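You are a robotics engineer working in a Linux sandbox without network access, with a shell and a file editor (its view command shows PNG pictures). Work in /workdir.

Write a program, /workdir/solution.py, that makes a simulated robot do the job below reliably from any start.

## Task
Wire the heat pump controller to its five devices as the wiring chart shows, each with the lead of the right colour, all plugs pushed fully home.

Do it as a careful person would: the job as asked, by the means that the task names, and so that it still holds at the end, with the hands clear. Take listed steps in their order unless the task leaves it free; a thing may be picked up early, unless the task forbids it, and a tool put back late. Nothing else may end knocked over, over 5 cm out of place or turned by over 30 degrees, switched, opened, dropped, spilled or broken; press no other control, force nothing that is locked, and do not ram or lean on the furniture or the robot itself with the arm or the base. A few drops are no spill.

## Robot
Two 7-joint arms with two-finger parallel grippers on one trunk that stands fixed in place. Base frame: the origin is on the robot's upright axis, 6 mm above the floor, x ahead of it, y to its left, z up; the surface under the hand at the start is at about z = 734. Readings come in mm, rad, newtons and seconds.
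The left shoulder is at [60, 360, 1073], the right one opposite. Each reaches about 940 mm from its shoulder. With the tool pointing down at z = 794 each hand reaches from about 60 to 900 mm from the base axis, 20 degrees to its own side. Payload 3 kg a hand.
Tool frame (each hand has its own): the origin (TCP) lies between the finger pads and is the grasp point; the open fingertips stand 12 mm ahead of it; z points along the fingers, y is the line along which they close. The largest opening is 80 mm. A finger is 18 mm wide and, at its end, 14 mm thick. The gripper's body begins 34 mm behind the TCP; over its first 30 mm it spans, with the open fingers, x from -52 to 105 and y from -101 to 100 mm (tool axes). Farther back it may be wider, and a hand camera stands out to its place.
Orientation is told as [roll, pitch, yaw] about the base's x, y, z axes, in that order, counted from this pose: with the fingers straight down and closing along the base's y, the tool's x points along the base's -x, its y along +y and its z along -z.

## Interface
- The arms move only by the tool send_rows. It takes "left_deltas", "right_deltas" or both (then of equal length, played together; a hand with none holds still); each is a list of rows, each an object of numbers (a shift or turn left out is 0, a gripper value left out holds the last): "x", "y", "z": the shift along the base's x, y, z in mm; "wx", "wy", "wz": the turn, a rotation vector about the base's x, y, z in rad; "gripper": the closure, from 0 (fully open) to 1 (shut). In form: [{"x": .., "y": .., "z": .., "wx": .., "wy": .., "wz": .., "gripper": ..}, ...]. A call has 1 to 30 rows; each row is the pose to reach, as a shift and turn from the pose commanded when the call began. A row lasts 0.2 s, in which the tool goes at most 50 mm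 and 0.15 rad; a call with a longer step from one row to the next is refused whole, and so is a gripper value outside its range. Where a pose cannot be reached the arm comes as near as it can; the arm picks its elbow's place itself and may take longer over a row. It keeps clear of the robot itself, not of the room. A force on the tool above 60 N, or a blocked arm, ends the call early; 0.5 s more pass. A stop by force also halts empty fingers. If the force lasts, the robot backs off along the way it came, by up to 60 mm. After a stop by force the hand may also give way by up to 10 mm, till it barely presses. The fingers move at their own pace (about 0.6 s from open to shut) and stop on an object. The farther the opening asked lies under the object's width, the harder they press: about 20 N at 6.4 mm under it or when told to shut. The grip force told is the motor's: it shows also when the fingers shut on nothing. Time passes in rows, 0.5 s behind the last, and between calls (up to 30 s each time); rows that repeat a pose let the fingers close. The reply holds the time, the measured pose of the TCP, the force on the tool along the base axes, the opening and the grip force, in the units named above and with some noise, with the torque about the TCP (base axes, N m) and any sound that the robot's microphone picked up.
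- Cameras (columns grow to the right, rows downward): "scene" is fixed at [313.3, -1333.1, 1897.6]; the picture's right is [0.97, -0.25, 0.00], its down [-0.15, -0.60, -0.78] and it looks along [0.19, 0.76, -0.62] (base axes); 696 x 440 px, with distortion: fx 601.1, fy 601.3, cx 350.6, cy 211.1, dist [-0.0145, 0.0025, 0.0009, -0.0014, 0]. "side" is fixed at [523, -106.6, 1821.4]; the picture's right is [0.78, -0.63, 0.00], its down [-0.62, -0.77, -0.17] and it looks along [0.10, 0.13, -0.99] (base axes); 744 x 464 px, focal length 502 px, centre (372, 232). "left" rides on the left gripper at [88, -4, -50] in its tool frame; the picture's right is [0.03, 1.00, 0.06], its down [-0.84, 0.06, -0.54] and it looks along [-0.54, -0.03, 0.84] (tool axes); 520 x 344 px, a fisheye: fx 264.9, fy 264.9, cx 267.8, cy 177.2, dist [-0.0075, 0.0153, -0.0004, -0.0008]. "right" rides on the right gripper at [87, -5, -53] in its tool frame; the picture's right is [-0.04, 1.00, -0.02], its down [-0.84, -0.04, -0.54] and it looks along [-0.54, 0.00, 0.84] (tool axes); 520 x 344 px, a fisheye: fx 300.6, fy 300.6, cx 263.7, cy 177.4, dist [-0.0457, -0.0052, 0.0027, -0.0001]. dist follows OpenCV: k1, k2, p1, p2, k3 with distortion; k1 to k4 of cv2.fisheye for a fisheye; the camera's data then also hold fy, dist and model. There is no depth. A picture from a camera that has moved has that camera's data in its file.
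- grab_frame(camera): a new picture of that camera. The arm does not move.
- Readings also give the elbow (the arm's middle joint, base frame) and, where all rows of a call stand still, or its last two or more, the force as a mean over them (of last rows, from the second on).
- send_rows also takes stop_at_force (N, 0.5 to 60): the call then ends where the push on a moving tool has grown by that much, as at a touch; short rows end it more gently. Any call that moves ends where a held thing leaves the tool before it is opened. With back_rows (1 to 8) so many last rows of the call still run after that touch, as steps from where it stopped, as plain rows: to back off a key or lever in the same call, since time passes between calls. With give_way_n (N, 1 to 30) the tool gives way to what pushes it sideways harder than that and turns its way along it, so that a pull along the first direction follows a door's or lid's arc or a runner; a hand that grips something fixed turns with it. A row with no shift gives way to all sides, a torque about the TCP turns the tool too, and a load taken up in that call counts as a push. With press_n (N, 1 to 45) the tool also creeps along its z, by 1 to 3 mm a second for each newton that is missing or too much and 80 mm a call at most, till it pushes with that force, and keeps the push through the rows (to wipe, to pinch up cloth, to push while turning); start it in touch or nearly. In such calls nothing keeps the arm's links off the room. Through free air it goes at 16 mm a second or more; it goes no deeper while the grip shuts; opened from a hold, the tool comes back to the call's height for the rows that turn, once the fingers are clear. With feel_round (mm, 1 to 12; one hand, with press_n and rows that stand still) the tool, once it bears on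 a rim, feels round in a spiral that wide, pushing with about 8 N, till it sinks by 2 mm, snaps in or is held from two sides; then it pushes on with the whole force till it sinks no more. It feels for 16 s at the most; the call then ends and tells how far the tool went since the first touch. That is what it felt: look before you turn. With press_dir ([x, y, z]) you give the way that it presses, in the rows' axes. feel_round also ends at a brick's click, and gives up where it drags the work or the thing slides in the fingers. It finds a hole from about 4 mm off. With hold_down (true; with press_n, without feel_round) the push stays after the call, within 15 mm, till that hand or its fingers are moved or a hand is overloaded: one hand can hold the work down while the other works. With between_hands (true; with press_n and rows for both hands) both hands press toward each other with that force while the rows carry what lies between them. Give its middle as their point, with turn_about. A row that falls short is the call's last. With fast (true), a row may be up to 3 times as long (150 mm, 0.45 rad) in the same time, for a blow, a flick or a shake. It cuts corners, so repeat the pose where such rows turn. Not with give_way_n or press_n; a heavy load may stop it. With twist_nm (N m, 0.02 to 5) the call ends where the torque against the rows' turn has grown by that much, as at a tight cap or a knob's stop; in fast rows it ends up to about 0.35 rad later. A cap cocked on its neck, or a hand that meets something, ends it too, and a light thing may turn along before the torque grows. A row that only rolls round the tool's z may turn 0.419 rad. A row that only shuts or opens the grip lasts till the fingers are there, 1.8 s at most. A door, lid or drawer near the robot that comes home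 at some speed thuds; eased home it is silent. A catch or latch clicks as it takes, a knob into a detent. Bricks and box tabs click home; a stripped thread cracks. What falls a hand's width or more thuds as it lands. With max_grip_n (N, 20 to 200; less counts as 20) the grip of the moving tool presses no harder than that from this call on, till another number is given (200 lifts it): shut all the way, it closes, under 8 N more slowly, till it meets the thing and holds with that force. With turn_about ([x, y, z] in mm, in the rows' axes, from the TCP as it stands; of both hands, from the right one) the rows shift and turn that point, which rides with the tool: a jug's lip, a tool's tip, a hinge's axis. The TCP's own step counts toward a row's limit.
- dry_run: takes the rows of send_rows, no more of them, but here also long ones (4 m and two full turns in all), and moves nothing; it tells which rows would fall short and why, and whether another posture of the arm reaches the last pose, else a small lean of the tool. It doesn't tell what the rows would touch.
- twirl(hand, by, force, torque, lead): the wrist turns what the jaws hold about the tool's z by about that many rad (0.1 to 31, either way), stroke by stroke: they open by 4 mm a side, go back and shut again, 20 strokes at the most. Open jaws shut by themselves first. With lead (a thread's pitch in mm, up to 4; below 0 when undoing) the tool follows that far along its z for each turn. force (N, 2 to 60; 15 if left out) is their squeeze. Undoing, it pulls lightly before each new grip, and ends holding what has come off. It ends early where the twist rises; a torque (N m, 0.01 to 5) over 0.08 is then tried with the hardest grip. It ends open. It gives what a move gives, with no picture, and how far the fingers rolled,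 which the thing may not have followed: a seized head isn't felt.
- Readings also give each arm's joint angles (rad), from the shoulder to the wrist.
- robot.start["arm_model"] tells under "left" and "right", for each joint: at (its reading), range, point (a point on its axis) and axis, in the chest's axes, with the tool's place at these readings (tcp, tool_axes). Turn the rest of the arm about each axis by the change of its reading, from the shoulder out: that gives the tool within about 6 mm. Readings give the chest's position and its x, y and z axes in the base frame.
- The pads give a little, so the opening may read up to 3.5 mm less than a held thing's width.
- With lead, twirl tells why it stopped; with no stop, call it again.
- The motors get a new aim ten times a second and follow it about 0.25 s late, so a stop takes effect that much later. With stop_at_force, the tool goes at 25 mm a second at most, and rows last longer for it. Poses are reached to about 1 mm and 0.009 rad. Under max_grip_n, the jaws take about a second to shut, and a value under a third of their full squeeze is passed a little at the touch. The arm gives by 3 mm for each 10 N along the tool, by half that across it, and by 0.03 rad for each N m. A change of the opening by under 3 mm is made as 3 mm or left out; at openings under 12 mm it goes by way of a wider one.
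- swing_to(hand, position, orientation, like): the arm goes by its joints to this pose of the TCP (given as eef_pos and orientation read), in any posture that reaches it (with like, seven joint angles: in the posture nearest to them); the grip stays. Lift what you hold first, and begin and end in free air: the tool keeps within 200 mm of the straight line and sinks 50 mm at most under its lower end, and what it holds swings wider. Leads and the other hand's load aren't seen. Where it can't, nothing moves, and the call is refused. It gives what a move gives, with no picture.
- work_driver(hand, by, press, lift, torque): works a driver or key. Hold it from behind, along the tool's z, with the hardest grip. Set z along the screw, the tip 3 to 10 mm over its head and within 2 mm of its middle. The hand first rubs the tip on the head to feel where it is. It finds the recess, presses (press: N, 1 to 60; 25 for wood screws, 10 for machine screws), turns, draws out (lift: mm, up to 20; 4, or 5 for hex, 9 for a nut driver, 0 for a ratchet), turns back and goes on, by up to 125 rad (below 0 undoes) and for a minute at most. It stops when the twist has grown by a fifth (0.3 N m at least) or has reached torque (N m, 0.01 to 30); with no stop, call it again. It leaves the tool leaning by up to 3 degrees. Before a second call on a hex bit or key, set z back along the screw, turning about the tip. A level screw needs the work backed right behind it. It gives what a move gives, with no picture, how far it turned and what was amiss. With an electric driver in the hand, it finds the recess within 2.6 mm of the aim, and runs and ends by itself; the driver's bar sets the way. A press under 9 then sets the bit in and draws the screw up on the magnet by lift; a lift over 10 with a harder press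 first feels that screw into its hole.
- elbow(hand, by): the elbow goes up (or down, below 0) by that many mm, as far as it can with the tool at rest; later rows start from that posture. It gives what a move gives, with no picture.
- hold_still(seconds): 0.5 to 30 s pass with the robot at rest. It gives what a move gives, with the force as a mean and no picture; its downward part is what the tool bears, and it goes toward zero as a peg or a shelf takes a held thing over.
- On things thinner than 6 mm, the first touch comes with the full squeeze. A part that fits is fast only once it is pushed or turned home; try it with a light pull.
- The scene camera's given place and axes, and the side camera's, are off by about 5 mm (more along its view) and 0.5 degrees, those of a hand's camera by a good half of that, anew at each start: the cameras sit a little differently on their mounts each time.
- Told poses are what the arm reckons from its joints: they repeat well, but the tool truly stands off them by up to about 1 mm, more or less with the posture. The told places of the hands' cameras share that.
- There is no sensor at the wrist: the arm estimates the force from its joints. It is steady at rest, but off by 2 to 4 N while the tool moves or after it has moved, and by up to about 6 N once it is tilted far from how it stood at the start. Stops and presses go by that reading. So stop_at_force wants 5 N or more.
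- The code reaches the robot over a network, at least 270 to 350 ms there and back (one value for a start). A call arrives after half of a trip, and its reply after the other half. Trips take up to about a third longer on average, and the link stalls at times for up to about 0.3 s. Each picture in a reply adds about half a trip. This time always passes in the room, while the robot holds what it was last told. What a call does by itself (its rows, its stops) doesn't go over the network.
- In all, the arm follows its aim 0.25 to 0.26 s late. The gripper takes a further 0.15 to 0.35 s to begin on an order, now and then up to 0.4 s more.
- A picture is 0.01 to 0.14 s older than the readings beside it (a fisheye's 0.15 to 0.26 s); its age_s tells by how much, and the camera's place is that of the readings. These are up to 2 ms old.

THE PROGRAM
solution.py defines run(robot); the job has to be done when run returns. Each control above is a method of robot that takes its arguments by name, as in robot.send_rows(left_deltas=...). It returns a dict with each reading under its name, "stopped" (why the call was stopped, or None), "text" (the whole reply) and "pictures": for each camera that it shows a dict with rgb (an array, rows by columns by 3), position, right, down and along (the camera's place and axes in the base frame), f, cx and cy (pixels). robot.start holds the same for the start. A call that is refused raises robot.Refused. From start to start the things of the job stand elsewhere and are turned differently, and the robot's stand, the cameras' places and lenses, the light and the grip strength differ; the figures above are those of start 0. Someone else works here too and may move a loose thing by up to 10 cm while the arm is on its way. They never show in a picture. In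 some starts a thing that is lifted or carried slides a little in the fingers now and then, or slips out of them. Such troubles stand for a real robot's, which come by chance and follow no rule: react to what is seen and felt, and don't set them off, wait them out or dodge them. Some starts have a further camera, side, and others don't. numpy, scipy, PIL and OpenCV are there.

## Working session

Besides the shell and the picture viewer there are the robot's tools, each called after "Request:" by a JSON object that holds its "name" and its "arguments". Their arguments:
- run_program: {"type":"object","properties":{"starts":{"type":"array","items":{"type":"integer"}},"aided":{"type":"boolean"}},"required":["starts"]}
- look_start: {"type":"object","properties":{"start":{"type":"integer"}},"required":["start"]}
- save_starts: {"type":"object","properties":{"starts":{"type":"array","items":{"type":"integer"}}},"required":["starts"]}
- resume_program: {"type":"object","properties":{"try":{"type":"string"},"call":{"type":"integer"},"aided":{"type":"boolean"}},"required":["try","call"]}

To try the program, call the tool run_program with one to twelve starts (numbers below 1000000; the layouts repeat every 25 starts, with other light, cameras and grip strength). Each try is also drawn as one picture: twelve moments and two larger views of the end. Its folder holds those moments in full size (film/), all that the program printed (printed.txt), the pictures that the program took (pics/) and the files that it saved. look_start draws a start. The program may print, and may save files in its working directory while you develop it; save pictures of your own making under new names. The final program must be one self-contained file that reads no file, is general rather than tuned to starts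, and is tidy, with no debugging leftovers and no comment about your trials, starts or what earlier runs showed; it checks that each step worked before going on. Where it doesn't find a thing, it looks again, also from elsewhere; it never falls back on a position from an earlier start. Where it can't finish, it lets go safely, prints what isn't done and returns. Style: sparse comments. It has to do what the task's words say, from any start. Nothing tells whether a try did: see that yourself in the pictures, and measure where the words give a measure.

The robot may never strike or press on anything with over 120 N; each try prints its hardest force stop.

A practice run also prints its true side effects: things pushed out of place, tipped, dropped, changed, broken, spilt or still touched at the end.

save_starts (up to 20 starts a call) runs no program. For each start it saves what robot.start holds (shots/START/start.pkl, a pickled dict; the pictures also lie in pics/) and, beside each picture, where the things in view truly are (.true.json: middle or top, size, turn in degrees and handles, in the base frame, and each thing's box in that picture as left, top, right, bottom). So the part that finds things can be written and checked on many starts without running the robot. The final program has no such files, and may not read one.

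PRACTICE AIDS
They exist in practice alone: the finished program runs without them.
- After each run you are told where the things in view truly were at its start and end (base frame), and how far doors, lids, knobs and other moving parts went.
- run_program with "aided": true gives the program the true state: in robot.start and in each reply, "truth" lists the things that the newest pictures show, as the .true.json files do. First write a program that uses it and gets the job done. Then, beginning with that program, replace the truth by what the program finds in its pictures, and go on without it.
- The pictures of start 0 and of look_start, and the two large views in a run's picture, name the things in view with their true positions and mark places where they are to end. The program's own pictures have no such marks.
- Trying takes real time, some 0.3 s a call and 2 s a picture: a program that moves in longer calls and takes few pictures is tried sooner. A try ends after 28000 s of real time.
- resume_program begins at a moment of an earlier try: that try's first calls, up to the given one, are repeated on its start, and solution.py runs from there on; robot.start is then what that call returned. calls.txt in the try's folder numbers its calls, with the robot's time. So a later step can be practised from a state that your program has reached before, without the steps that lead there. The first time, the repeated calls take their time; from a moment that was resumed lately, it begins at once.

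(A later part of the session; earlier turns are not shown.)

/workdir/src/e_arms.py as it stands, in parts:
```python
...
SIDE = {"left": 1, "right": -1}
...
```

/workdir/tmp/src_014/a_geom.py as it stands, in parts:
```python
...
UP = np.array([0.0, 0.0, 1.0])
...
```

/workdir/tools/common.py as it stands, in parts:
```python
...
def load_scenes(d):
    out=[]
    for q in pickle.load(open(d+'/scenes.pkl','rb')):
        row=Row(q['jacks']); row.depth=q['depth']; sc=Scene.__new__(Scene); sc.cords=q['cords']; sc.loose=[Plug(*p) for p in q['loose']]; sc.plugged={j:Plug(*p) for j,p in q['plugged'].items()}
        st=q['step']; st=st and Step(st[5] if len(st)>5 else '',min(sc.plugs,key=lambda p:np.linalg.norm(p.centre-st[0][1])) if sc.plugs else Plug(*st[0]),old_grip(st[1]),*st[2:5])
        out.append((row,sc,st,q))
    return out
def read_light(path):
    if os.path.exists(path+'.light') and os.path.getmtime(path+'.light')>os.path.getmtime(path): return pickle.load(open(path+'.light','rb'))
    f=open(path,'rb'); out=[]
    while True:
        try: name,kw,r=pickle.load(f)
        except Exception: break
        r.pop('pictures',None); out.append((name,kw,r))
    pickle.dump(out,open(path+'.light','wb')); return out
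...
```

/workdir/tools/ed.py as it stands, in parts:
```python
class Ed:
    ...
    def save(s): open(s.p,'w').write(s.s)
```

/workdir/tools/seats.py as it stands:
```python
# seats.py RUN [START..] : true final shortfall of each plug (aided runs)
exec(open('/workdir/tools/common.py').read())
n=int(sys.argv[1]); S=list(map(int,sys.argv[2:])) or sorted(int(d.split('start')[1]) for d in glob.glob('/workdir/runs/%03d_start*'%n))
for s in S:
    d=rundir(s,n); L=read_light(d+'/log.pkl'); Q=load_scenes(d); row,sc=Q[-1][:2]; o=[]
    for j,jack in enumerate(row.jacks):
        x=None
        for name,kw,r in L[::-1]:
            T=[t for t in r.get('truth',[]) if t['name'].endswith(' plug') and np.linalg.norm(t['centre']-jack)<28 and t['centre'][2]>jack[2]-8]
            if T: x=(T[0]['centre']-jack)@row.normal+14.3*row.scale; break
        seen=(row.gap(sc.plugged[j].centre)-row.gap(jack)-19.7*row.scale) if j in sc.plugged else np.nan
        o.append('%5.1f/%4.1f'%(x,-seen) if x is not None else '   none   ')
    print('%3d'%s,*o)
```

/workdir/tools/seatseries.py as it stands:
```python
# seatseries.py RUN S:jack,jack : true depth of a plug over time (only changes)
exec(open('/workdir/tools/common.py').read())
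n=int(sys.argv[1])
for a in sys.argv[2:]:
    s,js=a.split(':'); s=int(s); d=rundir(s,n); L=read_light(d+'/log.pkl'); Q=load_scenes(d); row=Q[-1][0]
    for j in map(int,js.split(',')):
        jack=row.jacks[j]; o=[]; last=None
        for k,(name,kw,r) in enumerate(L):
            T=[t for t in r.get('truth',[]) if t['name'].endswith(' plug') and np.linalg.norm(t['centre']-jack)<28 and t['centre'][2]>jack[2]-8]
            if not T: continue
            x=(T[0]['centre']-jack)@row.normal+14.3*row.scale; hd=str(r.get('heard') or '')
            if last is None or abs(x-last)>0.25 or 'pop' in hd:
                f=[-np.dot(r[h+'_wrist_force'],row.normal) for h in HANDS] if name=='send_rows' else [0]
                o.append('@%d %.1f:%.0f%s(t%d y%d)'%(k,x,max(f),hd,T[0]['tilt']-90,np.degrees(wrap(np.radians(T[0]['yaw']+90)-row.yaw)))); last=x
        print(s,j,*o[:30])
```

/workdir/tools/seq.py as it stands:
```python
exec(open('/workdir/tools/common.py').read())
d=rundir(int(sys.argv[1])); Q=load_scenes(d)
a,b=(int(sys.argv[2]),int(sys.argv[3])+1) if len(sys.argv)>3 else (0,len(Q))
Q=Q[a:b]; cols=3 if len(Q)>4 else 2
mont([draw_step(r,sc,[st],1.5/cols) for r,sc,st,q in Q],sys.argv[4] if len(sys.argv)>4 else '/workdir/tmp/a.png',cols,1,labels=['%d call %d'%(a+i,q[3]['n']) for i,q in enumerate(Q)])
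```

Request:
{"name": "run_program", "arguments": {"starts": [45,47,48,49,51,52,53,54,55,56,58,59], "aided": true}}

```text
start 45: the program ran to its end; ended at 893 s after 441 calls; force stops 0; side effects: none; picture: runs/015_start45/film.png
truly, at the start (base frame, mm): green lead middle [578.0, 324.0, 750.0]; green plug middle [628.0, 197.0, 755.0], turned -150.0 degrees; green plug middle [666.0, 219.0, 755.0], turned -151.0 degrees; red lead middle [654.0, 269.0, 751.0]; red plug middle [704.0, 143.0, 755.0], turned -147.0 degrees; red plug middle [743.0, 165.0, 755.0], turned -147.0 degrees; yellow lead middle [577.0, -18.0, 751.0]; yellow plug middle [578.0, -150.0, 755.0], turned -167.0 degrees; yellow plug middle [637.0, -148.0, 755.0], turned -163.0 degrees; blue lead middle [741.0, -165.0, 751.0]; blue plug middle [703.0, -34.0, 755.0], turned 7.0 degrees; blue plug middle [746.0, -29.0, 755.0], turned 7.0 degrees; white lead middle [672.0, -359.0, 751.0]; white plug middle [566.0, -257.0, 755.0], turned 34.0 degrees; white plug middle [649.0, -226.0, 755.0], turned 33.0 degrees
truly, at the end (base frame, mm): green lead middle [675.0, -108.0, 778.0]; green plug middle [778.0, -270.0, 792.0], turned -92.0 degrees; green plug middle [780.0, 54.0, 793.0], turned -89.0 degrees; red lead middle [651.0, 148.0, 768.0]; red plug middle [781.0, 104.0, 792.0], turned -90.0 degrees; red plug middle [781.0, 210.0, 792.0], turned -90.0 degrees; yellow lead middle [688.0, -201.0, 781.0]; yellow plug middle [780.0, -45.0, 793.0], turned 91.0 degrees; yellow plug middle [778.0, -360.0, 793.0], turned -91.0 degrees; blue lead middle [695.0, 166.0, 780.0]; blue plug middle [780.0, 5.0, 792.0], turned -91.0 degrees; blue plug middle [782.0, 320.0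, 793.0], turned -91.0 degrees; white lead middle [662.0, -154.0, 764.0]; white plug middle [778.0, -185.0, 792.0], turned -91.0 degrees; white plug middle [779.0, -94.0, 793.0], turned -91.0 degrees

start 47: the program ran to its end; ended at 882 s after 414 calls; force stops 0; side effects: none; picture: runs/015_start47/film.png
truly, at the start (base frame, mm): green lead middle [717.0, 367.0, 739.0]; green plug middle [608.0, 277.0, 742.0], turned 128.0 degrees; green plug middle [605.0, 330.0, 743.0], turned 93.0 degrees; red lead middle [698.0, 171.0, 740.0]; red plug middle [696.0, 123.0, 742.0], turned 145.0 degrees; red plug middle [715.0, 20.0, 742.0], turned 166.0 degrees; yellow lead middle [516.0, 60.0, 734.0]; yellow plug middle [568.0, -101.0, 742.0], turned -159.0 degrees; yellow plug middle [606.0, 10.0, 743.0], turned -147.0 degrees; blue lead middle [688.0, -210.0, 738.0]; blue plug middle [717.0, -51.0, 742.0], turned 10.0 degrees; blue plug middle [746.0, -150.0, 742.0], turned 4.0 degrees; white lead middle [601.0, -301.0, 738.0]; white plug middle [515.0, -206.0, 742.0], turned 16.0 degrees; white plug middle [605.0, -151.0, 742.0], turned -3.0 degrees; poe oil bottle middle [951.0, -300.0, 845.0], turned 78.0 degrees
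truly, at the end (base frame, mm): green lead middle [647.0, -75.0, 762.0]; green plug middle [733.0, -241.0, 778.0], turned 85.0 degrees; green plug middle [756.0, 80.0, 778.0], turned -93.0 degrees; red lead middle [640.0, 176.0, 750.0]; red plug middle [760.0, 128.0, 778.0], turned -94.0 degrees; red plug middle [768.0, 238.0, 778.0], turned -94.0 degrees; yellow lead middle [637.0, -162.0, 758.0]; yellow plug middle [727.0, -330.0, 778.0], turned -95.0 degrees; yellow plug middle [750.0, -14.0, 778.0], turned -93.0 degrees; blue lead middle [680.0, 196.0, 764.0]; blue plug middle [753.0, 34.0, 778.0], turned -94.0 degrees; blue plug middle [776.0, 348.0, 777.0], turned -94.0 degrees; white lead middle [619.0, -79.0, 749.0]; white plug middle [746.0, -61.0, 778.0], turned -94.0 degrees; white plug middle [739.0, -156.0, 778.0], turned -95.0 degrees; leak-finder spray middle [849.0, -477.0, 829.0], turned -66.0 degrees

start 48: the program ran to its end; ended at 941 s after 408 calls; force stops 0; side effects: none; picture: runs/015_start48/film.png
truly, at the start (base frame, mm): green lead middle [523.0, 303.0, 741.0]; green plug middle [561.0, 172.0, 748.0], turned -129.0 degrees; green plug middle [630.0, 213.0, 749.0], turned -154.0 degrees; red lead middle [640.0, 161.0, 745.0]; red plug middle [683.0, 33.0, 749.0], turned -149.0 degrees; red plug middle [727.0, 53.0, 749.0], turned -147.0 degrees; yellow lead middle [669.0, 116.0, 745.0]; yellow plug middle [584.0, 9.0, 748.0], turned 153.0 degrees; yellow plug middle [623.0, -12.0, 748.0], turned 151.0 degrees; blue lead middle [700.0, -239.0, 744.0]; blue plug middle [659.0, -118.0, 748.0], turned -3.0 degrees; blue plug middle [683.0, -101.0, 748.0], turned 9.0 degrees; white lead middle [587.0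, -367.0, 744.0]; white plug middle [556.0, -234.0, 748.0], turned 27.0 degrees; white plug middle [603.0, -236.0, 748.0], turned 6.0 degrees
truly, at the end (base frame, mm): green lead middle [661.0, -95.0, 768.0]; green plug middle [762.0, -257.0, 785.0], turned -89.0 degrees; green plug middle [755.0, 66.0, 784.0], turned -88.0 degrees; red lead middle [695.0, 90.0, 796.0]; red plug middle [752.0, 222.0, 785.0], turned -87.0 degrees; red plug middle [754.0, 115.0, 785.0], turned 91.0 degrees; yellow lead middle [708.0, -149.0, 789.0]; yellow plug middle [757.0, -31.0, 784.0], turned -89.0 degrees; yellow plug middle [764.0, -347.0, 785.0], turned -90.0 degrees; blue lead middle [673.0, 145.0, 779.0]; blue plug middle [756.0, 17.0, 785.0], turned -88.0 degrees; blue plug middle [749.0, 332.0, 785.0], turned -89.0 degrees; white lead middle [644.0, -98.0, 759.0]; white plug middle [760.0, -172.0, 785.0], turned -89.0 degrees; white plug middle [758.0, -80.0, 785.0], turned -89.0 degrees

start 49: the program ran to its end; ended at 1729 s after 854 calls; force stops 0; side effects: none; picture: runs/015_start49/film.png
truly, at the start (base frame, mm): green lead middle [553.0, 388.0, 744.0]; green plug middle [567.0, 249.0, 748.0], turned -165.0 degrees; green plug middle [590.0, 264.0, 748.0], turned -173.0 degrees; red lead middle [683.0, 208.0, 744.0]; red plug middle [686.0, 88.0, 748.0], turned -154.0 degrees; red plug middle [731.0, 69.0, 748.0], turned -173.0 degrees; yellow lead middle [522.0, 164.0, 743.0]; yellow plug middle [622.0, 98.0, 748.0], turned -149.0 degrees; yellow plug middle [609.0, 57.0, 748.0], turned -129.0 degrees; blue lead middle [691.0, -226.0, 744.0]; blue plug middle [643.0, -99.0, 748.0], turned -2.0 degrees; blue plug middle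 [762.0, -92.0, 748.0], turned -24.0 degrees; white lead middle [616.0, -256.0, 744.0]; white plug middle [574.0, -119.0, 748.0], turned 13.0 degrees; white plug middle [596.0, -140.0, 748.0], turned 30.0 degrees
truly, at the end (base frame, mm): green lead middle [719.0, -59.0, 766.0]; green plug middle [764.0, -206.0, 783.0], turned 92.0 degrees; green plug middle [747.0, 115.0, 783.0], turned -85.0 degrees; red lead middle [620.0, 218.0, 759.0]; red plug middle [739.0, 273.0, 783.0], turned -87.0 degrees; red plug middle [744.0, 162.0, 783.0], turned -87.0 degrees; yellow lead middle [692.0, -141.0, 770.0]; yellow plug middle [752.0, 21.0, 783.0], turned -87.0 degrees; yellow plug middle [768.0, -296.0, 783.0], turned -88.0 degrees; blue lead middle [659.0, 222.0, 764.0]; blue plug middle [749.0, 69.0, 783.0], turned -88.0 degrees; blue plug middle [733.0, 383.0, 783.0], turned -87.0 degrees; white lead middle [635.0, -83.0, 764.0]; white plug middle [759.0, -121.0, 783.0], turned 93.0 degrees; white plug middle [754.0, -25.0, 782.0], turned -177.0 degrees

start 51: the program ran to its end; ended at 739 s after 362 calls; force stops 0; side effects: none; picture: runs/015_start51/film.png
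truly, at the start (base frame, mm): green lead middle [543.0, 405.0, 744.0]; green plug middle [550.0, 269.0, 748.0], turned -166.0 degrees; green plug middle [563.0, 276.0, 748.0], turned -167.0 degrees; red lead middle [630.0, 222.0, 744.0]; red plug middle [630.0, 86.0, 748.0], turned -170.0 degrees; red plug middle [674.0, 93.0, 748.0], turned -170.0 degrees; yellow lead middle [568.0, 70.0, 744.0]; yellow plug middle [540.0, -61.0, 748.0], turned -177.0 degrees; yellow plug middle [602.0, -67.0, 748.0], turned -166.0 degrees; blue lead middle [686.0, -136.0, 744.0]; blue plug middle [649.0, -5.0, 748.0], turned 7.0 degrees; blue plug middle [693.0, 0.0, 748.0], turned 7.0 degrees; white lead middle [591.0, -278.0, 744.0]; white plug middle [588.0, -128.0, 748.0], turned 3.0 degrees; white plug middle [615.0, -172.0, 748.0], turned 27.0 degrees
truly, at the end (base frame, mm): green lead middle [646.0, -29.0, 767.0]; green plug middle [757.0, -183.0, 785.0], turned -86.0 degrees; green plug middle [734.0, 140.0, 785.0], turned -86.0 degrees; red lead middle [607.0, 242.0, 760.0]; red plug middle [731.0, 189.0, 785.0], turned -87.0 degrees; red plug middle [723.0, 295.0, 784.0], turned -85.0 degrees; yellow lead middle [649.0, -120.0, 764.0]; yellow plug middle [763.0, -272.0, 785.0], turned -87.0 degrees; yellow plug middle [741.0, 43.0, 785.0], turned -86.0 degrees; blue lead middle [629.0, 247.0, 767.0]; blue plug middle [738.0, 92.0, 785.0], turned -87.0 degrees; blue plug middle [716.0, 406.0, 785.0], turned -86.0 degrees; white lead middle [619.0, -65.0, 757.0]; white plug middle [745.0, -6.0, 784.0], turned -86.0 degrees; white plug middle [751.0, -98.0, 785.0], turned -86.0 degrees

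start 52: the program ran to its end; ended at 829 s after 364 calls; force stops 0; side effects: none; picture: runs/015_start52/film.png
truly, at the start (base frame, mm): green lead middle [652.0, 210.0, 746.0]; green plug middle [585.0, 92.0, 750.0], turned 158.0 degrees; green plug middle [653.0, 71.0, 750.0], turned -180.0 degrees; red lead middle [667.0, -1.0, 746.0]; red plug middle [662.0, -134.0, 750.0], turned 168.0 degrees; red plug middle [734.0, -118.0, 750.0], turned -142.0 degrees; yellow lead middle [613.0, -56.0, 746.0]; yellow plug middle [597.0, -187.0, 750.0], turned -178.0 degrees; yellow plug middle [614.0, -180.0, 750.0], turned 171.0 degrees; blue lead middle [710.0, -343.0, 746.0]; blue plug middle [689.0, -233.0, 750.0], turned -24.0 degrees; blue plug middle [710.0, -195.0, 750.0], turned 21.0 degrees; white lead middle [600.0, -512.0, 746.0]; white plug middle [544.0, -384.0, 750.0], turned 15.0 degrees; white plug middle [620.0, -376.0, 750.0], turned 11.0 degrees; leak-finder spray middle [984.0, 194.0, 837.0], turned -66.0 degrees
truly, at the end (base frame, mm): green lead middle [670.0, -257.0, 763.0]; green plug middle [756.0, -427.0, 785.0], turned -98.0 degrees; green plug middle [787.0, -108.0, 786.0], turned -95.0 degrees; red lead middle [677.0, 0.0, 759.0]; red plug middle [802.0, 50.0, 785.0], turned -96.0 degrees; red plug middle [791.0, -62.0, 785.0], turned -96.0 degrees; yellow lead middle [660.0, -352.0, 765.0]; yellow plug middle [747.0, -518.0, 785.0], turned -96.0 degrees; yellow plug middle [778.0, -201.0, 785.0], turned -95.0 degrees; blue lead middle [718.0, 10.0, 776.0]; blue plug middle [782.0, -154.0, 785.0], turned -96.0 degrees; blue plug middle [813.0, 159.0, 785.0], turned -95.0 degrees; white lead middle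 [645.0, -285.0, 762.0]; white plug middle [764.0, -344.0, 785.0], turned -96.0 degrees; white plug middle [774.0, -247.0, 785.0], turned -95.0 degrees

start 53: the program ran to its end; ended at 912 s after 441 calls; force stops 0; side effects: none; picture: runs/015_start53/film.png
truly, at the start (base frame, mm): green lead middle [601.0, 308.0, 735.0]; green plug middle [622.0, 170.0, 740.0], turned -151.0 degrees; green plug middle [696.0, 205.0, 740.0], turned -135.0 degrees; red lead middle [755.0, 163.0, 735.0]; red plug middle [707.0, 48.0, 740.0], turned -175.0 degrees; red plug middle [736.0, 22.0, 740.0], turned 164.0 degrees; yellow lead middle [668.0, -78.0, 739.0]; yellow plug middle [690.0, -185.0, 740.0], turned 165.0 degrees; yellow plug middle [732.0, -196.0, 740.0], turned 165.0 degrees; blue lead middle [642.0, -164.0, 736.0]; blue plug middle [668.0, -30.0, 740.0], turned -20.0 degrees; blue plug middle [709.0, -45.0, 740.0], turned -20.0 degrees; white lead middle [579.0, -291.0, 735.0]; white plug middle [585.0, -154.0, 740.0], turned -12.0 degrees; white plug middle [628.0, -163.0, 740.0], turned -12.0 degrees; leak-finder spray middle [877.0, -451.0, 826.0], turned -115.0 degrees
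truly, at the end (base frame, mm): green lead middle [675.0, -85.0, 768.0]; green plug middle [777.0, 67.0, 776.0], turned -96.0 degrees; green plug middle [744.0, -255.0, 777.0], turned -96.0 degrees; red lead middle [669.0, 185.0, 751.0]; red plug middle [782.0, 116.0, 776.0], turned -96.0 degrees; red plug middle [793.0, 222.0, 777.0], turned -96.0 degrees; yellow lead middle [650.0, -188.0, 758.0]; yellow plug middle [734.0, -344.0, 777.0], turned -97.0 degrees; yellow plug middle [766.0, -31.0, 776.0], turned -94.0 degrees; blue lead middle [686.0, 192.0, 759.0]; blue plug middle [804.0, 331.0, 776.0], turned -95.0 degrees; blue plug middle [772.0, 19.0, 777.0], turned -99.0 degrees; white lead middle [628.0, -110.0, 748.0]; white plug middle [761.0, -79.0, 776.0], turned -96.0 degrees; white plug middle [752.0, -171.0, 777.0], turned -96.0 degrees

start 54: the program ran to its end; ended at 815 s after 401 calls; force stops 0; side effects: none; picture: runs/015_start54/film.png
truly, at the start (base frame, mm): green lead middle [575.0, 327.0, 746.0]; green plug middle [583.0, 187.0, 750.0], turned -165.0 degrees; green plug middle [617.0, 205.0, 750.0], turned -179.0 degrees; red lead middle [752.0, 144.0, 746.0]; red plug middle [709.0, 38.0, 750.0], turned 171.0 degrees; red plug middle [724.0, 14.0, 751.0], turned 104.0 degrees; yellow lead middle [646.0, 2.0, 746.0]; yellow plug middle [582.0, -108.0, 750.0], turned 132.0 degrees; yellow plug middle [663.0, -139.0, 750.0], turned 173.0 degrees; blue lead middle [724.0, -270.0, 746.0]; blue plug middle [685.0, -151.0, 750.0], turned 0.0 degrees; blue plug middle [735.0, -125.0, 750.0], turned 7.0 degrees; white lead middle [629.0, -394.0, 747.0]; white plug middle [613.0, -269.0, 750.0], turned 23.0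 degrees; white plug middle [642.0, -258.0, 751.0], turned -12.0 degrees
truly, at the end (base frame, mm): green lead middle [695.0, -114.0, 769.0]; green plug middle [782.0, 48.0, 785.0], turned -89.0 degrees; green plug middle [788.0, -274.0, 786.0], turned -89.0 degrees; red lead middle [668.0, 131.0, 759.0]; red plug middle [779.0, 206.0, 786.0], turned -89.0 degrees; red plug middle [781.0, 94.0, 785.0], turned -89.0 degrees; yellow lead middle [701.0, -207.0, 767.0]; yellow plug middle [784.0, -46.0, 786.0], turned -88.0 degrees; yellow plug middle [790.0, -364.0, 786.0], turned -89.0 degrees; blue lead middle [693.0, 156.0, 776.0]; blue plug middle [783.0, 1.0, 786.0], turned -90.0 degrees; blue plug middle [777.0, 316.0, 786.0], turned -88.0 degrees; white lead middle [656.0, -145.0, 759.0]; white plug middle [785.0, -92.0, 785.0], turned -89.0 degrees; white plug middle [787.0, -189.0, 785.0], turned -89.0 degrees; liquid receiver middle [818.0, 541.0, 824.0], turned 122.0 degrees

start 55: the program ran to its end; ended at 1126 s after 516 calls; force stops 0; side effects: none; picture: runs/015_start55/film.png
truly, at the start (base frame, mm): green lead middle [682.0, 318.0, 743.0]; green plug middle [627.0, 222.0, 748.0], turned 175.0 degrees; green plug middle [572.0, 226.0, 748.0], turned 143.0 degrees; red lead middle [702.0, 127.0, 743.0]; red plug middle [705.0, -21.0, 748.0], turned 152.0 degrees; red plug middle [700.0, 37.0, 748.0], turned 142.0 degrees; yellow lead middle [564.0, 45.0, 743.0]; yellow plug middle [575.0, -94.0, 748.0], turned -178.0 degrees; yellow plug middle [649.0, -61.0, 748.0], turned -139.0 degrees; blue lead middle [754.0, -223.0, 743.0]; blue plug middle [707.0, -125.0, 748.0], turned 19.0 degrees; blue plug middle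 [720.0, -71.0, 748.0], turned 29.0 degrees; white lead middle [718.0, -402.0, 743.0]; white plug middle [639.0, -291.0, 748.0], turned 63.0 degrees; white plug middle [691.0, -276.0, 748.0], turned 2.0 degrees
truly, at the end (base frame, mm): green lead middle [683.0, -108.0, 773.0]; green plug middle [788.0, -263.0, 785.0], turned -87.0 degrees; green plug middle [774.0, 61.0, 785.0], turned -87.0 degrees; red lead middle [645.0, 149.0, 770.0]; red plug middle [768.0, 217.0, 784.0], turned -87.0 degrees; red plug middle [772.0, 110.0, 784.0], turned 92.0 degrees; yellow lead middle [682.0, -198.0, 761.0]; yellow plug middle [792.0, -352.0, 785.0], turned -88.0 degrees; yellow plug middle [778.0, -37.0, 785.0], turned -87.0 degrees; blue lead middle [693.0, 163.0, 772.0]; blue plug middle [776.0, 12.0, 785.0], turned -88.0 degrees; blue plug middle [763.0, 327.0, 785.0], turned -87.0 degrees; white lead middle [662.0, -134.0, 757.0]; white plug middle [784.0, -178.0, 785.0], turned -88.0 degrees; white plug middle [780.0, -86.0, 785.0], turned -87.0 degrees

start 56: the program ran to its end; ended at 999 s after 458 calls; force stops 0; side effects: none; picture: runs/015_start56/film.png
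truly, at the start (base frame, mm): green lead middle [660.0, 254.0, 746.0]; green plug middle [558.0, 192.0, 750.0], turned 142.0 degrees; green plug middle [587.0, 119.0, 750.0], turned 132.0 degrees; red lead middle [719.0, 113.0, 746.0]; red plug middle [654.0, -9.0, 750.0], turned 155.0 degrees; red plug middle [717.0, -23.0, 750.0], turned 175.0 degrees; yellow lead middle [559.0, 25.0, 746.0]; yellow plug middle [605.0, -103.0, 750.0], turned -151.0 degrees; yellow plug middle [643.0, -82.0, 750.0], turned -151.0 degrees; blue lead middle [705.0, -304.0, 746.0]; blue plug middle [744.0, -164.0, 750.0], turned -29.0 degrees; blue plug middle [750.0, -196.0, 750.0], turned -29.0 degrees; white lead middle [695.0, -346.0, 747.0]; white plug middle [585.0, -304.0, 750.0], turned 27.0 degrees; white plug middle [622.0, -204.0, 750.0], turned 48.0 degrees
truly, at the end (base frame, mm): green lead middle [703.0, -173.0, 774.0]; green plug middle [759.0, -32.0, 786.0], turned -89.0 degrees; green plug middle [764.0, -354.0, 787.0], turned -91.0 degrees; red lead middle [636.0, 68.0, 761.0]; red plug middle [757.0, 125.0, 786.0], turned -89.0 degrees; red plug middle [759.0, 16.0, 786.0], turned -89.0 degrees; yellow lead middle [660.0, -285.0, 763.0]; yellow plug middle [766.0, -444.0, 786.0], turned -90.0 degrees; yellow plug middle [761.0, -128.0, 787.0], turned -89.0 degrees; blue lead middle [677.0, 44.0, 778.0]; blue plug middle [760.0, -80.0, 786.0], turned 91.0 degrees; blue plug middle [755.0, 235.0, 786.0], turned -89.0 degrees; white lead middle [650.0, -255.0, 762.0]; white plug middle [763.0, -270.0, 786.0], turned -89.0 degrees; white plug middle [761.0, -176.0, 786.0], turned -11.0 degrees

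start 58: the program ran to its end; ended at 1288 s after 600 calls; force stops 0; side effects: none; picture: runs/015_start58/film.png
truly, at the start (base frame, mm): green lead middle [663.0, 386.0, 746.0]; green plug middle [599.0, 275.0, 750.0], turned 161.0 degrees; green plug middle [609.0, 258.0, 750.0], turned 147.0 degrees; red lead middle [782.0, 160.0, 777.0]; red plug middle [705.0, 64.0, 750.0], turned 144.0 degrees; red plug middle [740.0, 38.0, 750.0], turned 144.0 degrees; yellow lead middle [670.0, 148.0, 746.0]; yellow plug middle [625.0, 19.0, 750.0], turned 159.0 degrees; yellow plug middle [647.0, 20.0, 750.0], turned 163.0 degrees; blue lead middle [721.0, -214.0, 747.0]; blue plug middle [691.0, -105.0, 750.0], turned -28.0 degrees; blue plug middle [739.0, -63.0, 750.0], turned 7.0 degrees; white lead middle [658.0, -227.0, 746.0]; white plug middle [608.0, -89.0, 750.0], turned 9.0 degrees; white plug middle [632.0, -114.0, 750.0], turned 32.0 degrees
truly, at the end (base frame, mm): green lead middle [682.0, -116.0, 766.0]; green plug middle [777.0, -273.0, 786.0], turned -92.0 degrees; green plug middle [784.0, 49.0, 786.0], turned -90.0 degrees; red lead middle [671.0, 162.0, 759.0]; red plug middle [787.0, 207.0, 785.0], turned -92.0 degrees; red plug middle [785.0, 96.0, 785.0], turned -92.0 degrees; yellow lead middle [678.0, -200.0, 766.0]; yellow plug middle [775.0, -363.0, 786.0], turned -92.0 degrees; yellow plug middle [782.0, -45.0, 786.0], turned -91.0 degrees; blue lead middle [689.0, 163.0, 771.0]; blue plug middle [783.0, 2.0, 786.0], turned -92.0 degrees; blue plug middle [789.0, 317.0, 786.0], turned -91.0 degrees; white lead middle [658.0, -142.0, 757.0]; white plug middle [779.0, -188.0, 785.0], turned -91.0 degrees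; white plug middle [781.0, -93.0, 785.0], turned -90.0 degrees

start 59: the program ran to its end; ended at 883 s after 421 calls; force stops 0; side effects: none; picture: runs/015_start59/film.png
truly, at the start (base frame, mm): green lead middle [656.0, 370.0, 746.0]; green plug middle [614.0, 286.0, 751.0], turned -174.0 degrees; green plug middle [597.0, 225.0, 751.0], turned 150.0 degrees; red lead middle [711.0, 263.0, 746.0]; red plug middle [631.0, 152.0, 751.0], turned 135.0 degrees; red plug middle [711.0, 128.0, 751.0], turned -163.0 degrees; yellow lead middle [569.0, 64.0, 746.0]; yellow plug middle [596.0, -77.0, 751.0], turned -162.0 degrees; yellow plug middle [621.0, -49.0, 751.0], turned -168.0 degrees; blue lead middle [711.0, -217.0, 746.0]; blue plug middle [679.0, -80.0, 751.0], turned -6.0 degrees; blue plug middle [722.0, -96.0, 751.0], turned 37.0 degrees; white lead middle [608.0, -311.0, 746.0]; white plug middle [586.0, -177.0, 751.0], turned 6.0 degrees; white plug middle [633.0, -178.0, 751.0], turned -15.0 degrees
truly, at the end (base frame, mm): green lead middle [707.0, -74.0, 771.0]; green plug middle [773.0, 102.0, 787.0], turned -87.0 degrees; green plug middle [789.0, -221.0, 786.0], turned -127.0 degrees; red lead middle [648.0, 198.0, 760.0]; red plug middle [766.0, 259.0, 787.0], turned -87.0 degrees; red plug middle [771.0, 149.0, 787.0], turned -87.0 degrees; yellow lead middle [693.0, -154.0, 771.0]; yellow plug middle [778.0, 6.0, 787.0], turned -87.0 degrees; yellow plug middle [790.0, -310.0, 786.0], turned -88.0 degrees; blue lead middle [679.0, 207.0, 774.0]; blue plug middle [776.0, 54.0, 787.0], turned -88.0 degrees; blue plug middle [760.0, 368.0, 787.0], turned -87.0 degrees; white lead middle [675.0, -146.0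, 759.0]; white plug middle [780.0, -42.0, 786.0], turned -87.0 degrees; white plug middle [785.0, -136.0, 787.0], turned -87.0 degrees; poe oil bottle middle [858.0, -510.0, 854.0], turned 117.0 degrees
```

```bash
cd /workdir && cp -r src tmp/src_015; tail -qn1 runs/015_*/out.txt | sort | uniq -c; tools/brief.sh 15 | grep -E '==|<|push|haul' | cut -c1-130; python3 tools/seats.py 15 | awk '{printf "%s:",$1; print ""}' >/dev/null; python3 tools/seats.py 15 | sed 's#/ *-\?[0-9.]*##g'
```

```text
     12 All ten plugs are home.
== runs/015_start45
8 @228 6+4 w(48,-167,7,32) R plug 6 c3.2/3.2 o41e27 w4.8 <FAILED>
15 @375 9+1 b(31,32,8,24) R lay_ L146 c0.0/4.3 o13 w2.4 <out of reach> <out of reach> <out of reach> <FAILED>
== runs/015_start47
8 @221 5+5 w(101,-202,7,-46) R plug 7 c0.4/0.4 o24 w12.9 <missed> <stopped> n2 0.8:7*
15 @380 9+1 b(76,63,10,40) L plug 0 c2.8/2.8 o28e27 w12.9 n7 -0.9:36 <regrip> n3 1.0:14*
== runs/015_start48
== runs/015_start49
0 @38 0+10 w(198,-183,6,100) R plug 6 c1.8/1.8 o24e42 w17.7 <FAILED>
14 @338 6+4 b(138,-211,12,-84) L plug 0 c1.8/1.8 o24 w12.5 <thud> n6 -5.7:42 <regrip> n16 -3.8:38 <regrip> n4 -2.0:21*
15 @408 7+2 y(19,-365,43,0) R haul L224 c-0.0/9.3 o25 w1.8
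22 @617 9+0 w(19,-94,43,0) R haul L368 c-0.0/7.0 o25 w2.6 <pop>
23 @645 8+1 b(20,315,43,0) L push 0 c-0.0/-0.0 o20 w4.4 n9 -3.0:51
25 @704 8+1 w(75,-23,13,-16) L plug 6 c1.7/1.7 o28 w12.5 <missed> n11 4.2:44 <regrip> n7 6.0:44
== runs/015_start51
9 @269 8+2 g(191,195,7,-79) L plug 3 c6.1/6.1 o24e42 w13.5 <FAILED>
== runs/015_start52
== runs/015_start53
3 @108 2+8 b(130,10,7,47) L plug 0 c1.8/1.8 o24 w13.4 <missed> <stopped> n6 1.2:34*
4 @138 3+7 w(183,-196,7,84) R plug 6 c0.4/0.4 o24 w13.7 <missed> <stopped> n5 0.6:27*
14 @378 9+1 g(61,175,7,14) L lay_ L0 c4.0/6.1 o24e27 <stopped> <touched early> <FAILED>
== runs/015_start54
8 @234 5+5 b(68,-108,7,-24) L plug 0 c0.9/0.9 o24 w12.5 n6 -2.8:37 <regrip> n6 0.7:40*
== runs/015_start55
8 @239 6+4 w(162,-300,8,149) R plug 7 c0.5/0.5 o24 w13.3 <missed> <stopped> n6 0.6:38*
9 @270 7+3 w(99,-181,9,-2) R plug 6 c1.5/1.5 o24e27 w13.3 <missed> <stopped> n6 -0.0:39*
14 @379 9+1 g(94,25,14,-64) R lay_ L32 c3.1/5.1 o25e38 w0.0 <FAILED>
15 @404 9+1 g(21,49,45,0) L haul L320 c-0.1/6.9 o25 w2.2 <thud>
== runs/015_start56
6 @207 5+4 g(20,48,44,0) R haul L236 c0.3/9.2 o25 w2.9
8 @255 6+4 b(35,-88,8,60) R lay_ L74 c2.0/4.7 o30 w2.3 <thud>
== runs/015_start58
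21 @491 9+1 b(16,9,8,61) R lay_ L86 c7.8/10.3 o20 w0.0 <FAILED>
22 @509 9+1 b(15,15,7,57) R lay_ L110 c5.5/8.2 o33 w2.7 <stopped> <stopped> <pop> <FAILED>
== runs/015_start59
12 @321 8+2 y(23,-365,44,-0) R push 9 c0.0/0.0 o20 w6.1 n10 -1.5:52
 45  -0.7  -0.7  -0.2  -0.9  -0.4  -0.1  -0.9  -1.4  -0.6  -0.4
 47  -0.4  -0.2  -0.5  -1.0  -0.6   0.0  -0.7  -1.0  -0.5  -0.5
 48  -0.8  -0.1  -0.7  -0.8  -0.9  -1.0  -1.1  -1.3  -0.8  -1.4
 49  -0.7   0.3  -0.8  -0.2  -0.7  -0.2  -0.8  -0.8  -0.1  -1.2
 51  -0.2  -0.7  -0.3  -0.7  -0.1  -0.5   0.0  -0.5  -0.1  -0.7
 52  -0.7  -0.5  -0.9  -0.4  -0.8  -0.3   0.2  -0.5   0.1  -0.6
 53  -0.8  -0.1  -0.3  -0.3  -0.2  -1.1  -1.3  -0.9   0.1  -1.1
 54  -0.8  -0.4  -0.5  -0.3  -0.1   0.1   0.3   0.6   0.5   0.5
 55  -0.4   0.2  -0.6  -0.7  -0.8  -1.0  -1.1  -1.3  -0.5  -0.5
 56  -1.0  -0.4  -0.1  -0.9  -0.6  -0.4  -1.1  -0.7  -0.5  -0.2
 58  -0.8  -0.1  -0.1  -0.1  -0.0  -0.1  -0.1  -0.3  -0.3  -1.1
 59  -0.9   0.1  -0.4  -0.7   0.1  -0.1  -0.4   0.1   0.6  -3.7
```

```bash
cd /workdir && python3 tools/seatseries.py 15 59:9 49:0,6; tools/brief.sh 15 59 | grep -E ' y\('; grep 'jackfit yellow' runs/015_start59/out.txt | sed 's/.*), (/(/' | tr '\n' ' '; echo; tools/brief.sh 15 49 | sed -n '14,40p' | cut -c1-110
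```

```text
59 9 @304 -5.7:5(t5 y0) @305 -3.7:12(t6 y0) @311 -4.7:-0(t3 y-2) @327 -3.7:8(t6 y0)
49 0 @350 -5.7:9(t19 y0) @351 -4.7:16(t19 y0) @356 -5.7:1(t10 y0) @358 -4.7:7(t10 y0) @362 -3.7:39(t8 y0) @369 -4.7:7(t7 y0) @371 -3.7:23(t6 y0) @372 -2.7:28(t6 y0) @378 -0.7:12snap(t4 y0) @623 -0.7:2pop(t2 y0)
49 6 @85 -5.8:8(t0 y0) @86 -4.8:14(t0 y0) @87 -0.8:10snap(t0 y0) @714 -8.8:2(t11 y169) @715 -6.9:26(t23 y158) @716 -8.8:2(t24 y157) @717 -6.9:7(t25 y156) @719 -6.0:19(t29 y154) @720 -5.0:18(t35 y149) @721 -2.0:17(t47 y142) @722 -0.0:16(t55 y140) @723 1.0:20(t60 y138) @724 2.0:23(t66 y137) @725 2.9:25(t72 y136) @729 -7.1:1(t22 y164) @730 -8.9:1(t13 y166) @735 -8.0:44(t18 y162) @837 -6.8:7(t4 y-91) @838 -4.8:12(t4 y-92) @839 -2.8:14(t4 y-89) @840 -0.8:18snap(t4 y-90)
1 @64 1+9 y(201,-117,7,-76) R lay_ L38 c0.1/2.1 o13 w2.9
2 @82 1+9 y(94,7,11,-12) L plug 5 c0.9/0.9 o24 w13.3 n4 1.1:15*
9 @256 7+3 y(113,-153,7,-93) L lay_ L122 c0.1/3.0 o13 w2.9
10 @274 7+3 y(93,-195,16,-16) R lay_ L62 c0.0/2.0 o25 w2.9
11 @292 7+3 y(109,-217,12,-79) R plug 9 c1.2/1.2 o28 w13.1 n8 6.8:23
12 @321 8+2 y(23,-365,44,-0) R push 9 c0.0/0.0 o20 w6.1 n10 -1.5:52
(-0.16, 14.6)] (-0.13, 14.6)] (-0.14, 14.6)] (-0.14, 14.6)] (-0.16, 14.6)] (-0.17, 14.6)] (-0.14, 14.6)] (-0.16, 14.6)] (-0.16, 14.6)] (-0.15, 14.6)] (-0.15, 14.6)] (-0.14, 14.6)] (0.74, 23.4)] (0.91, 22.6)] (0.91, 22.6)] (0.91, 22.6)] (0.88, 22.8)] 
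12 @302 6+4 b(1,-149,7,-14) R lay_ L44 c0.4/2.8 o33 w2.1
13 @320 6+4 b(87,-201,16,-84) R lay_ L50 c0.4/2.5 o33 w2.1
14 @338 6+4 b(138,-211,12,-84) L plug 0 c1.8/1.8 o24 w12.5 <thud> n6 -5.7:42 <regrip> n16 -3.8:38 <regrip> n4 
15 @408 7+2 y(19,-365,43,0) R haul L224 c-0.0/9.3 o25 w1.8
16 @427 7+3 y(172,-450,6,-139) R plug 5 c1.3/1.3 o41 w12.5 n5 1.2:26*
17 @472 8+1 g(148,131,7,139) L lay_ L122 c0.4/3.6 o25 w1.8
18 @490 8+2 g(100,97,13,30) L lay_ L86 c0.1/2.5 o25 w1.3
19 @526 8+1 g(111,49,6,8) L lay_ L86 c-0.1/2.5 o25 w1.3
20 @553 8+1 g(110,53,6,7) L lay_ L38 c-0.1/2.7 o25 w1.3
21 @581 8+1 g(134,4,7,-109) R plug 8 c1.5/1.9 o33 w12.5 n4 2.1:13*
22 @617 9+0 w(19,-94,43,0) R haul L368 c-0.0/7.0 o25 w2.6 <pop>
23 @645 8+1 b(20,315,43,0) L push 0 c-0.0/-0.0 o20 w4.4 n9 -3.0:51
24 @677 8+1 w(29,85,12,1) L lay_ L98 c1.5/4.3 o25e38 w1.3
25 @704 8+1 w(75,-23,13,-16) L plug 6 c1.7/1.7 o28 w12.5 <missed> n11 4.2:44 <regrip> n7 6.0:44
26 @755 8+1 w(47,48,13,64) L lay_ L98 c0.2/2.7 o20 w1.8
27 @773 8+2 w(142,55,7,85) R plug 7 c0.6/0.6 o24 w12.5 n5 1.1:26*
28 @808 9+1 w(35,-81,16,2) R lay_ L62 c0.0/2.1 o25 w1.3
29 @826 9+1 w(118,-71,7,39) R plug 6 c0.4/0.4 o24 w12.5 n5 1.0:28*
30 @852 10+0
```

```bash
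cd /workdir && python3 tools/trace.py 15 59 R yellow 301 338 | grep rel | cut -c1-100; grep -A1 -E 'STEP 11 ' runs/015_start59/out.txt | cut -c1-150;  grep -E '^\[302' runs/015_start59/out.txt; python3 tools/seq.py 49 14 26
```

```text
301 rel -40.0 -0.7 -5.1 y0 t4 tcp -49.7 -0.3 4.7 F 1.0 1.0 -0.0 T -0.1 0.1 -0.0 
303 rel -30.0 -1.2 -3.1 y0 t4 tcp -39.8 -0.3 7.7 F 1.0 -0.0 0.0 T 0.1 0.1 -0.1 
304 rel -19.9 -0.6 -2.1 y0 t5 tcp -29.4 0.0 7.6 F -5.0 0.0 0.0 T 0.0 0.0 -0.1 
305 rel -17.9 -0.7 -2.1 y0 t6 tcp -27.7 -0.1 7.2 F -12.0 1.0 2.0 T 0.1 0.0 -0.0 
306 rel -17.9 -0.7 -3.1 y0 t7 tcp -27.3 0.0 7.0 F -19.0 1.0 3.0 T 0.1 0.1 -0.0 
307 rel -17.9 -0.7 -3.1 y0 t8 tcp -25.4 -0.1 6.3 F -21.0 1.0 5.0 T 0.1 0.2 -0.1 
308 rel -17.9 -0.7 -3.1 y0 t8 tcp -22.9 0.1 6.2 F -24.0 0.0 3.0 T 0.1 0.3 -0.0 
309 rel -17.9 -0.7 -3.1 y0 t8 tcp -20.7 -0.0 6.0 F -25.0 -0.0 4.0 T 0.1 0.2 0.0 
310 rel -17.9 -0.7 -3.1 y0 t8 tcp -17.2 0.0 6.0 F -23.0 1.0 4.0 T 0.0 0.3 -0.0 
311 rel -18.9 0.3 -1.1 y-2 t3 tcp -17.1 0.0 6.1 F 1.0 0.0 0.0 T -0.0 0.1 -0.0 
312 rel -18.9 0.3 -1.1 y-2 t3 tcp -115.1 -0.5 146.8 F 1.0 1.0 1.0 T -0.1 0.1 -0.1 
316 rel -18.9 0.3 -1.1 y-2 t3 tcp -135.5 -15.6 176.0 F -0.0 -0.0 1.0 T 0.1 0.0 -0.1 
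322 rel -18.9 0.3 -1.1 y-2 t3 tcp -46.7 -0.5 71.4 F 0.0 1.0 1.0 T -0.1 0.0 -0.0 
324 rel -18.9 0.3 -1.1 y-2 t3 tcp -46.8 -0.3 35.3 F 1.0 -1.0 1.0 T 0.1 0.1 -0.1 
325 rel -18.9 0.3 -1.1 y-2 t3 tcp -47.2 -0.6 5.2 F 1.0 0.0 0.0 T -0.0 0.1 0.1 
326 rel -18.9 -0.7 -1.1 y0 t4 tcp -47.3 -0.4 5.2 F 1.0 0.0 -0.0 T 0.0 0.1 -0.0 
327 rel -17.9 -0.7 -2.1 y0 t6 tcp -47.0 -0.1 4.0 F -8.0 0.0 0.0 T 0.0 0.2 -0.1 
328 rel -17.9 -0.7 -3.1 y0 t7 tcp -46.5 0.0 3.1 F -14.0 1.0 1.0 T 0.1 0.3 -0.0 
329 rel -17.9 -0.7 -3.1 y0 t9 tcp -46.0 -0.1 2.3 F -23.0 1.0 2.0 T -0.0 0.3 -0.0 
330 rel -17.9 -0.7 -3.1 y0 t9 tcp -43.5 -0.1 1.6 F -23.0 1.0 2.0 T 0.0 0.3 0.0 
331 rel -17.9 -0.7 -3.1 y0 t9 tcp -42.2 -0.1 1.1 F -27.0 1.0 3.0 T -0.0 0.4 0.0 
332 rel -17.9 -0.7 -4.1 y1 t10 tcp -41.9 -0.1 0.6 F -38.0 -0.0 5.0 T -0.0 0.4 -0.0 
333 rel -17.9 -0.7 -4.1 y1 t10 tcp -41.8 -0.1 0.6 F -45.0 -0.0 7.0 T -0.0 0.4 -0.0 
334 rel -17.9 -0.7 -4.1 y1 t10 tcp -41.7 -0.1 0.6 F -52.0 0.0 9.0 T -0.0 0.4 -0.0 
335 rel -17.9 0.3 -1.1 y0 t2 tcp -42.2 -0.2 0.9 F 1.0 1.0 1.0 T -0.0 0.2 -0.1 
336 rel -17.9 0.3 -1.1 y0 t2 tcp -115.3 -0.9 146.2 F 0.0 0.0 2.0 T 0.0 0.0 -0.0 
[292 49s] STEP 11 t=613 in 7 loose 3 yellow at gap 109 side -217 h 12 hd -79 rise -0.33 right plug_in 9 cost 1.2/1.2 open 28 lean -0.15
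[294 49s]   pre-grasp score 1.16 [-1.  0.  0.]
[302 50s] inhand 0.85 [ 1.25  0.75 -4.59] 2.3 [ 1.4  0.7 -0.1]
```

View /workdir/tmp/a.png

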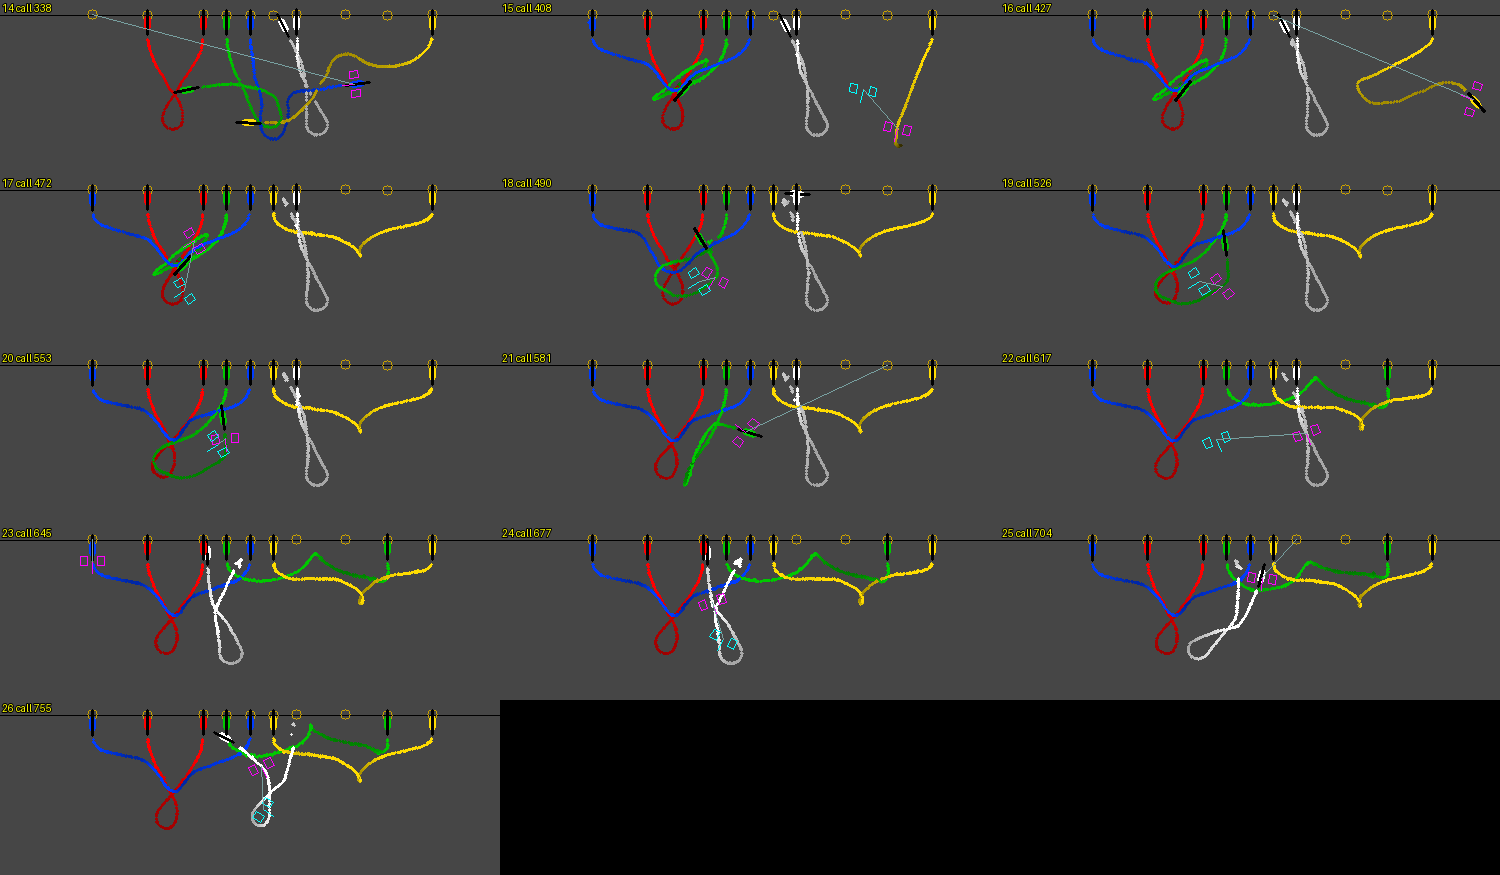

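```bash
cd /workdir && cat > tools/sag.py <<'E'
exec(open('/workdir/tools/common.py').read())
R=[]
for n in map(int,sys.argv[1:]):
  for d in sorted(glob.glob('/workdir/runs/%03d_start*'%n)):
    L=read_light(d+'/log.pkl'); Q=load_scenes(d); s=int(d.split('start')[1])
    for i,(row,sc,st,q) in enumerate(Q[:-1]):
        if not st or st.action!='plug_in': continue
        h=st.grip.hand; B=np.c_[row.normal,-row.right,UP]; j=row.jacks[st.jack]
        g=[k for k in range(q['n']+1,Q[i+1][3]['n']) if L[k][0]=='grab_frame']
        k0=g[1]
        if L[k0-1][2][h+'_grip_width']>16 or L[k0+1][0]!='send_rows' or L[k0+1][2][h+'_grip_width']>16: continue
        r0=L[k0+1][2]; k=k0+2
        while L[k][0]=='send_rows' and L[k][2][h+'_grip_width']<16 and 'feel_round' not in L[k][1]:
            r=L[k][2]; T=[t for t in r.get('truth',[]) if t['name']==st.plug.colour+' plug' and np.linalg.norm(t['centre']-j)<30]
            if T: R.append([n,s,i,st.jack,SIDE[h],*((np.array(r[h+'_wrist_force'])-r0[h+'_wrist_force'])@B),*((np.array(r[h+'_eef_pos'])-r0[h+'_eef_pos'])@B),T[0]['tilt']-90,(T[0]['centre']-j)@row.normal+14.3*row.scale,'snap' in str(r.get('heard')),*(np.array(r0[h+'_wrist_force'])@B),k-k0-2])
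            k+=1
np.save('/workdir/tmp/sag.npy',np.array(R,float))
E
python3 tools/sag.py 13 14 15; python3 - <<'E'
import numpy as np
np.set_printoptions(precision=3,suppress=True)
R=np.load('/workdir/tmp/sag.npy'); print(len(R)); F=-R[:,5]
print('tare std',R[R[:,17]==0,14:17].std(0),'max',abs(R[:,14:17]).max(0))
for j in range(10):
  for h in (1,-1):
    m=(R[:,3]==j)&(R[:,4]==h)
    if m.sum()>30:
        A=np.c_[F[m],np.ones(m.sum())]
        print(j,h,m.sum(),'per N: dy dz Fy Fz tilt',np.array([np.linalg.lstsq(A,R[m,c],rcond=None)[0][0] for c in (9,10,6,7,11)]))
m=(F>15)&(R[:,12]<-2)&(R[:,12]>-8)
for t in range(-9,11):
    k=m&(R[:,11]==t)
    if k.sum()>2: print('tilt',t,k.sum(),'F %.0f Fz %.1f+-%.1f'%(F[k].mean(),R[k,7].mean(),R[k,7].std()))
E
```

```text
1728
tare std [1.323 1.167 1.175] max [4.297 3.415 3.7  ]
0 1 164 per N: dy dz Fy Fz tilt [ 0.005 -0.01   0.027  0.234  0.068]
1 1 182 per N: dy dz Fy Fz tilt [-0.007 -0.017  0.081  0.251  0.046]
2 1 159 per N: dy dz Fy Fz tilt [-0.012 -0.013  0.18   0.218  0.056]
3 1 165 per N: dy dz Fy Fz tilt [-0.002  0.006  0.219  0.218 -0.014]
4 1 52 per N: dy dz Fy Fz tilt [-0.005  0.011  0.262  0.242  0.038]
4 -1 124 per N: dy dz Fy Fz tilt [ 0.027 -0.057 -0.248  0.19   0.131]
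5 1 53 per N: dy dz Fy Fz tilt [-0.008  0.002  0.263  0.214 -0.019]
5 -1 132 per N: dy dz Fy Fz tilt [ 0.018 -0.004 -0.239  0.27  -0.003]
6 -1 160 per N: dy dz Fy Fz tilt [ 0.003  0.001 -0.2    0.243  0.077]
7 -1 156 per N: dy dz Fy Fz tilt [ 0.011  0.01  -0.13   0.258 -0.038]
8 -1 184 per N: dy dz Fy Fz tilt [-0.001 -0.021 -0.068  0.221  0.073]
9 -1 169 per N: dy dz Fy Fz tilt [ 0.011 -0.017  0.002  0.255  0.052]
tilt -7 3 F 18 Fz 6.6+-0.8
tilt -6 3 F 18 Fz 6.4+-1.0
tilt -5 3 F 19 Fz 7.2+-0.9
tilt -3 10 F 23 Fz 4.9+-3.0
tilt -2 13 F 21 Fz 5.3+-1.7
tilt -1 38 F 21 Fz 4.5+-1.9
tilt 0 93 F 18 Fz 3.9+-1.6
tilt 1 11 F 19 Fz 3.8+-1.1
tilt 2 12 F 19 Fz 3.2+-1.0
tilt 3 4 F 26 Fz 3.8+-1.9
tilt 4 11 F 23 Fz 3.0+-2.1
tilt 5 10 F 32 Fz 4.1+-2.1
tilt 6 13 F 38 Fz 7.9+-2.9
tilt 7 6 F 25 Fz 4.2+-2.3
tilt 8 6 F 27 Fz 3.9+-0.6
```

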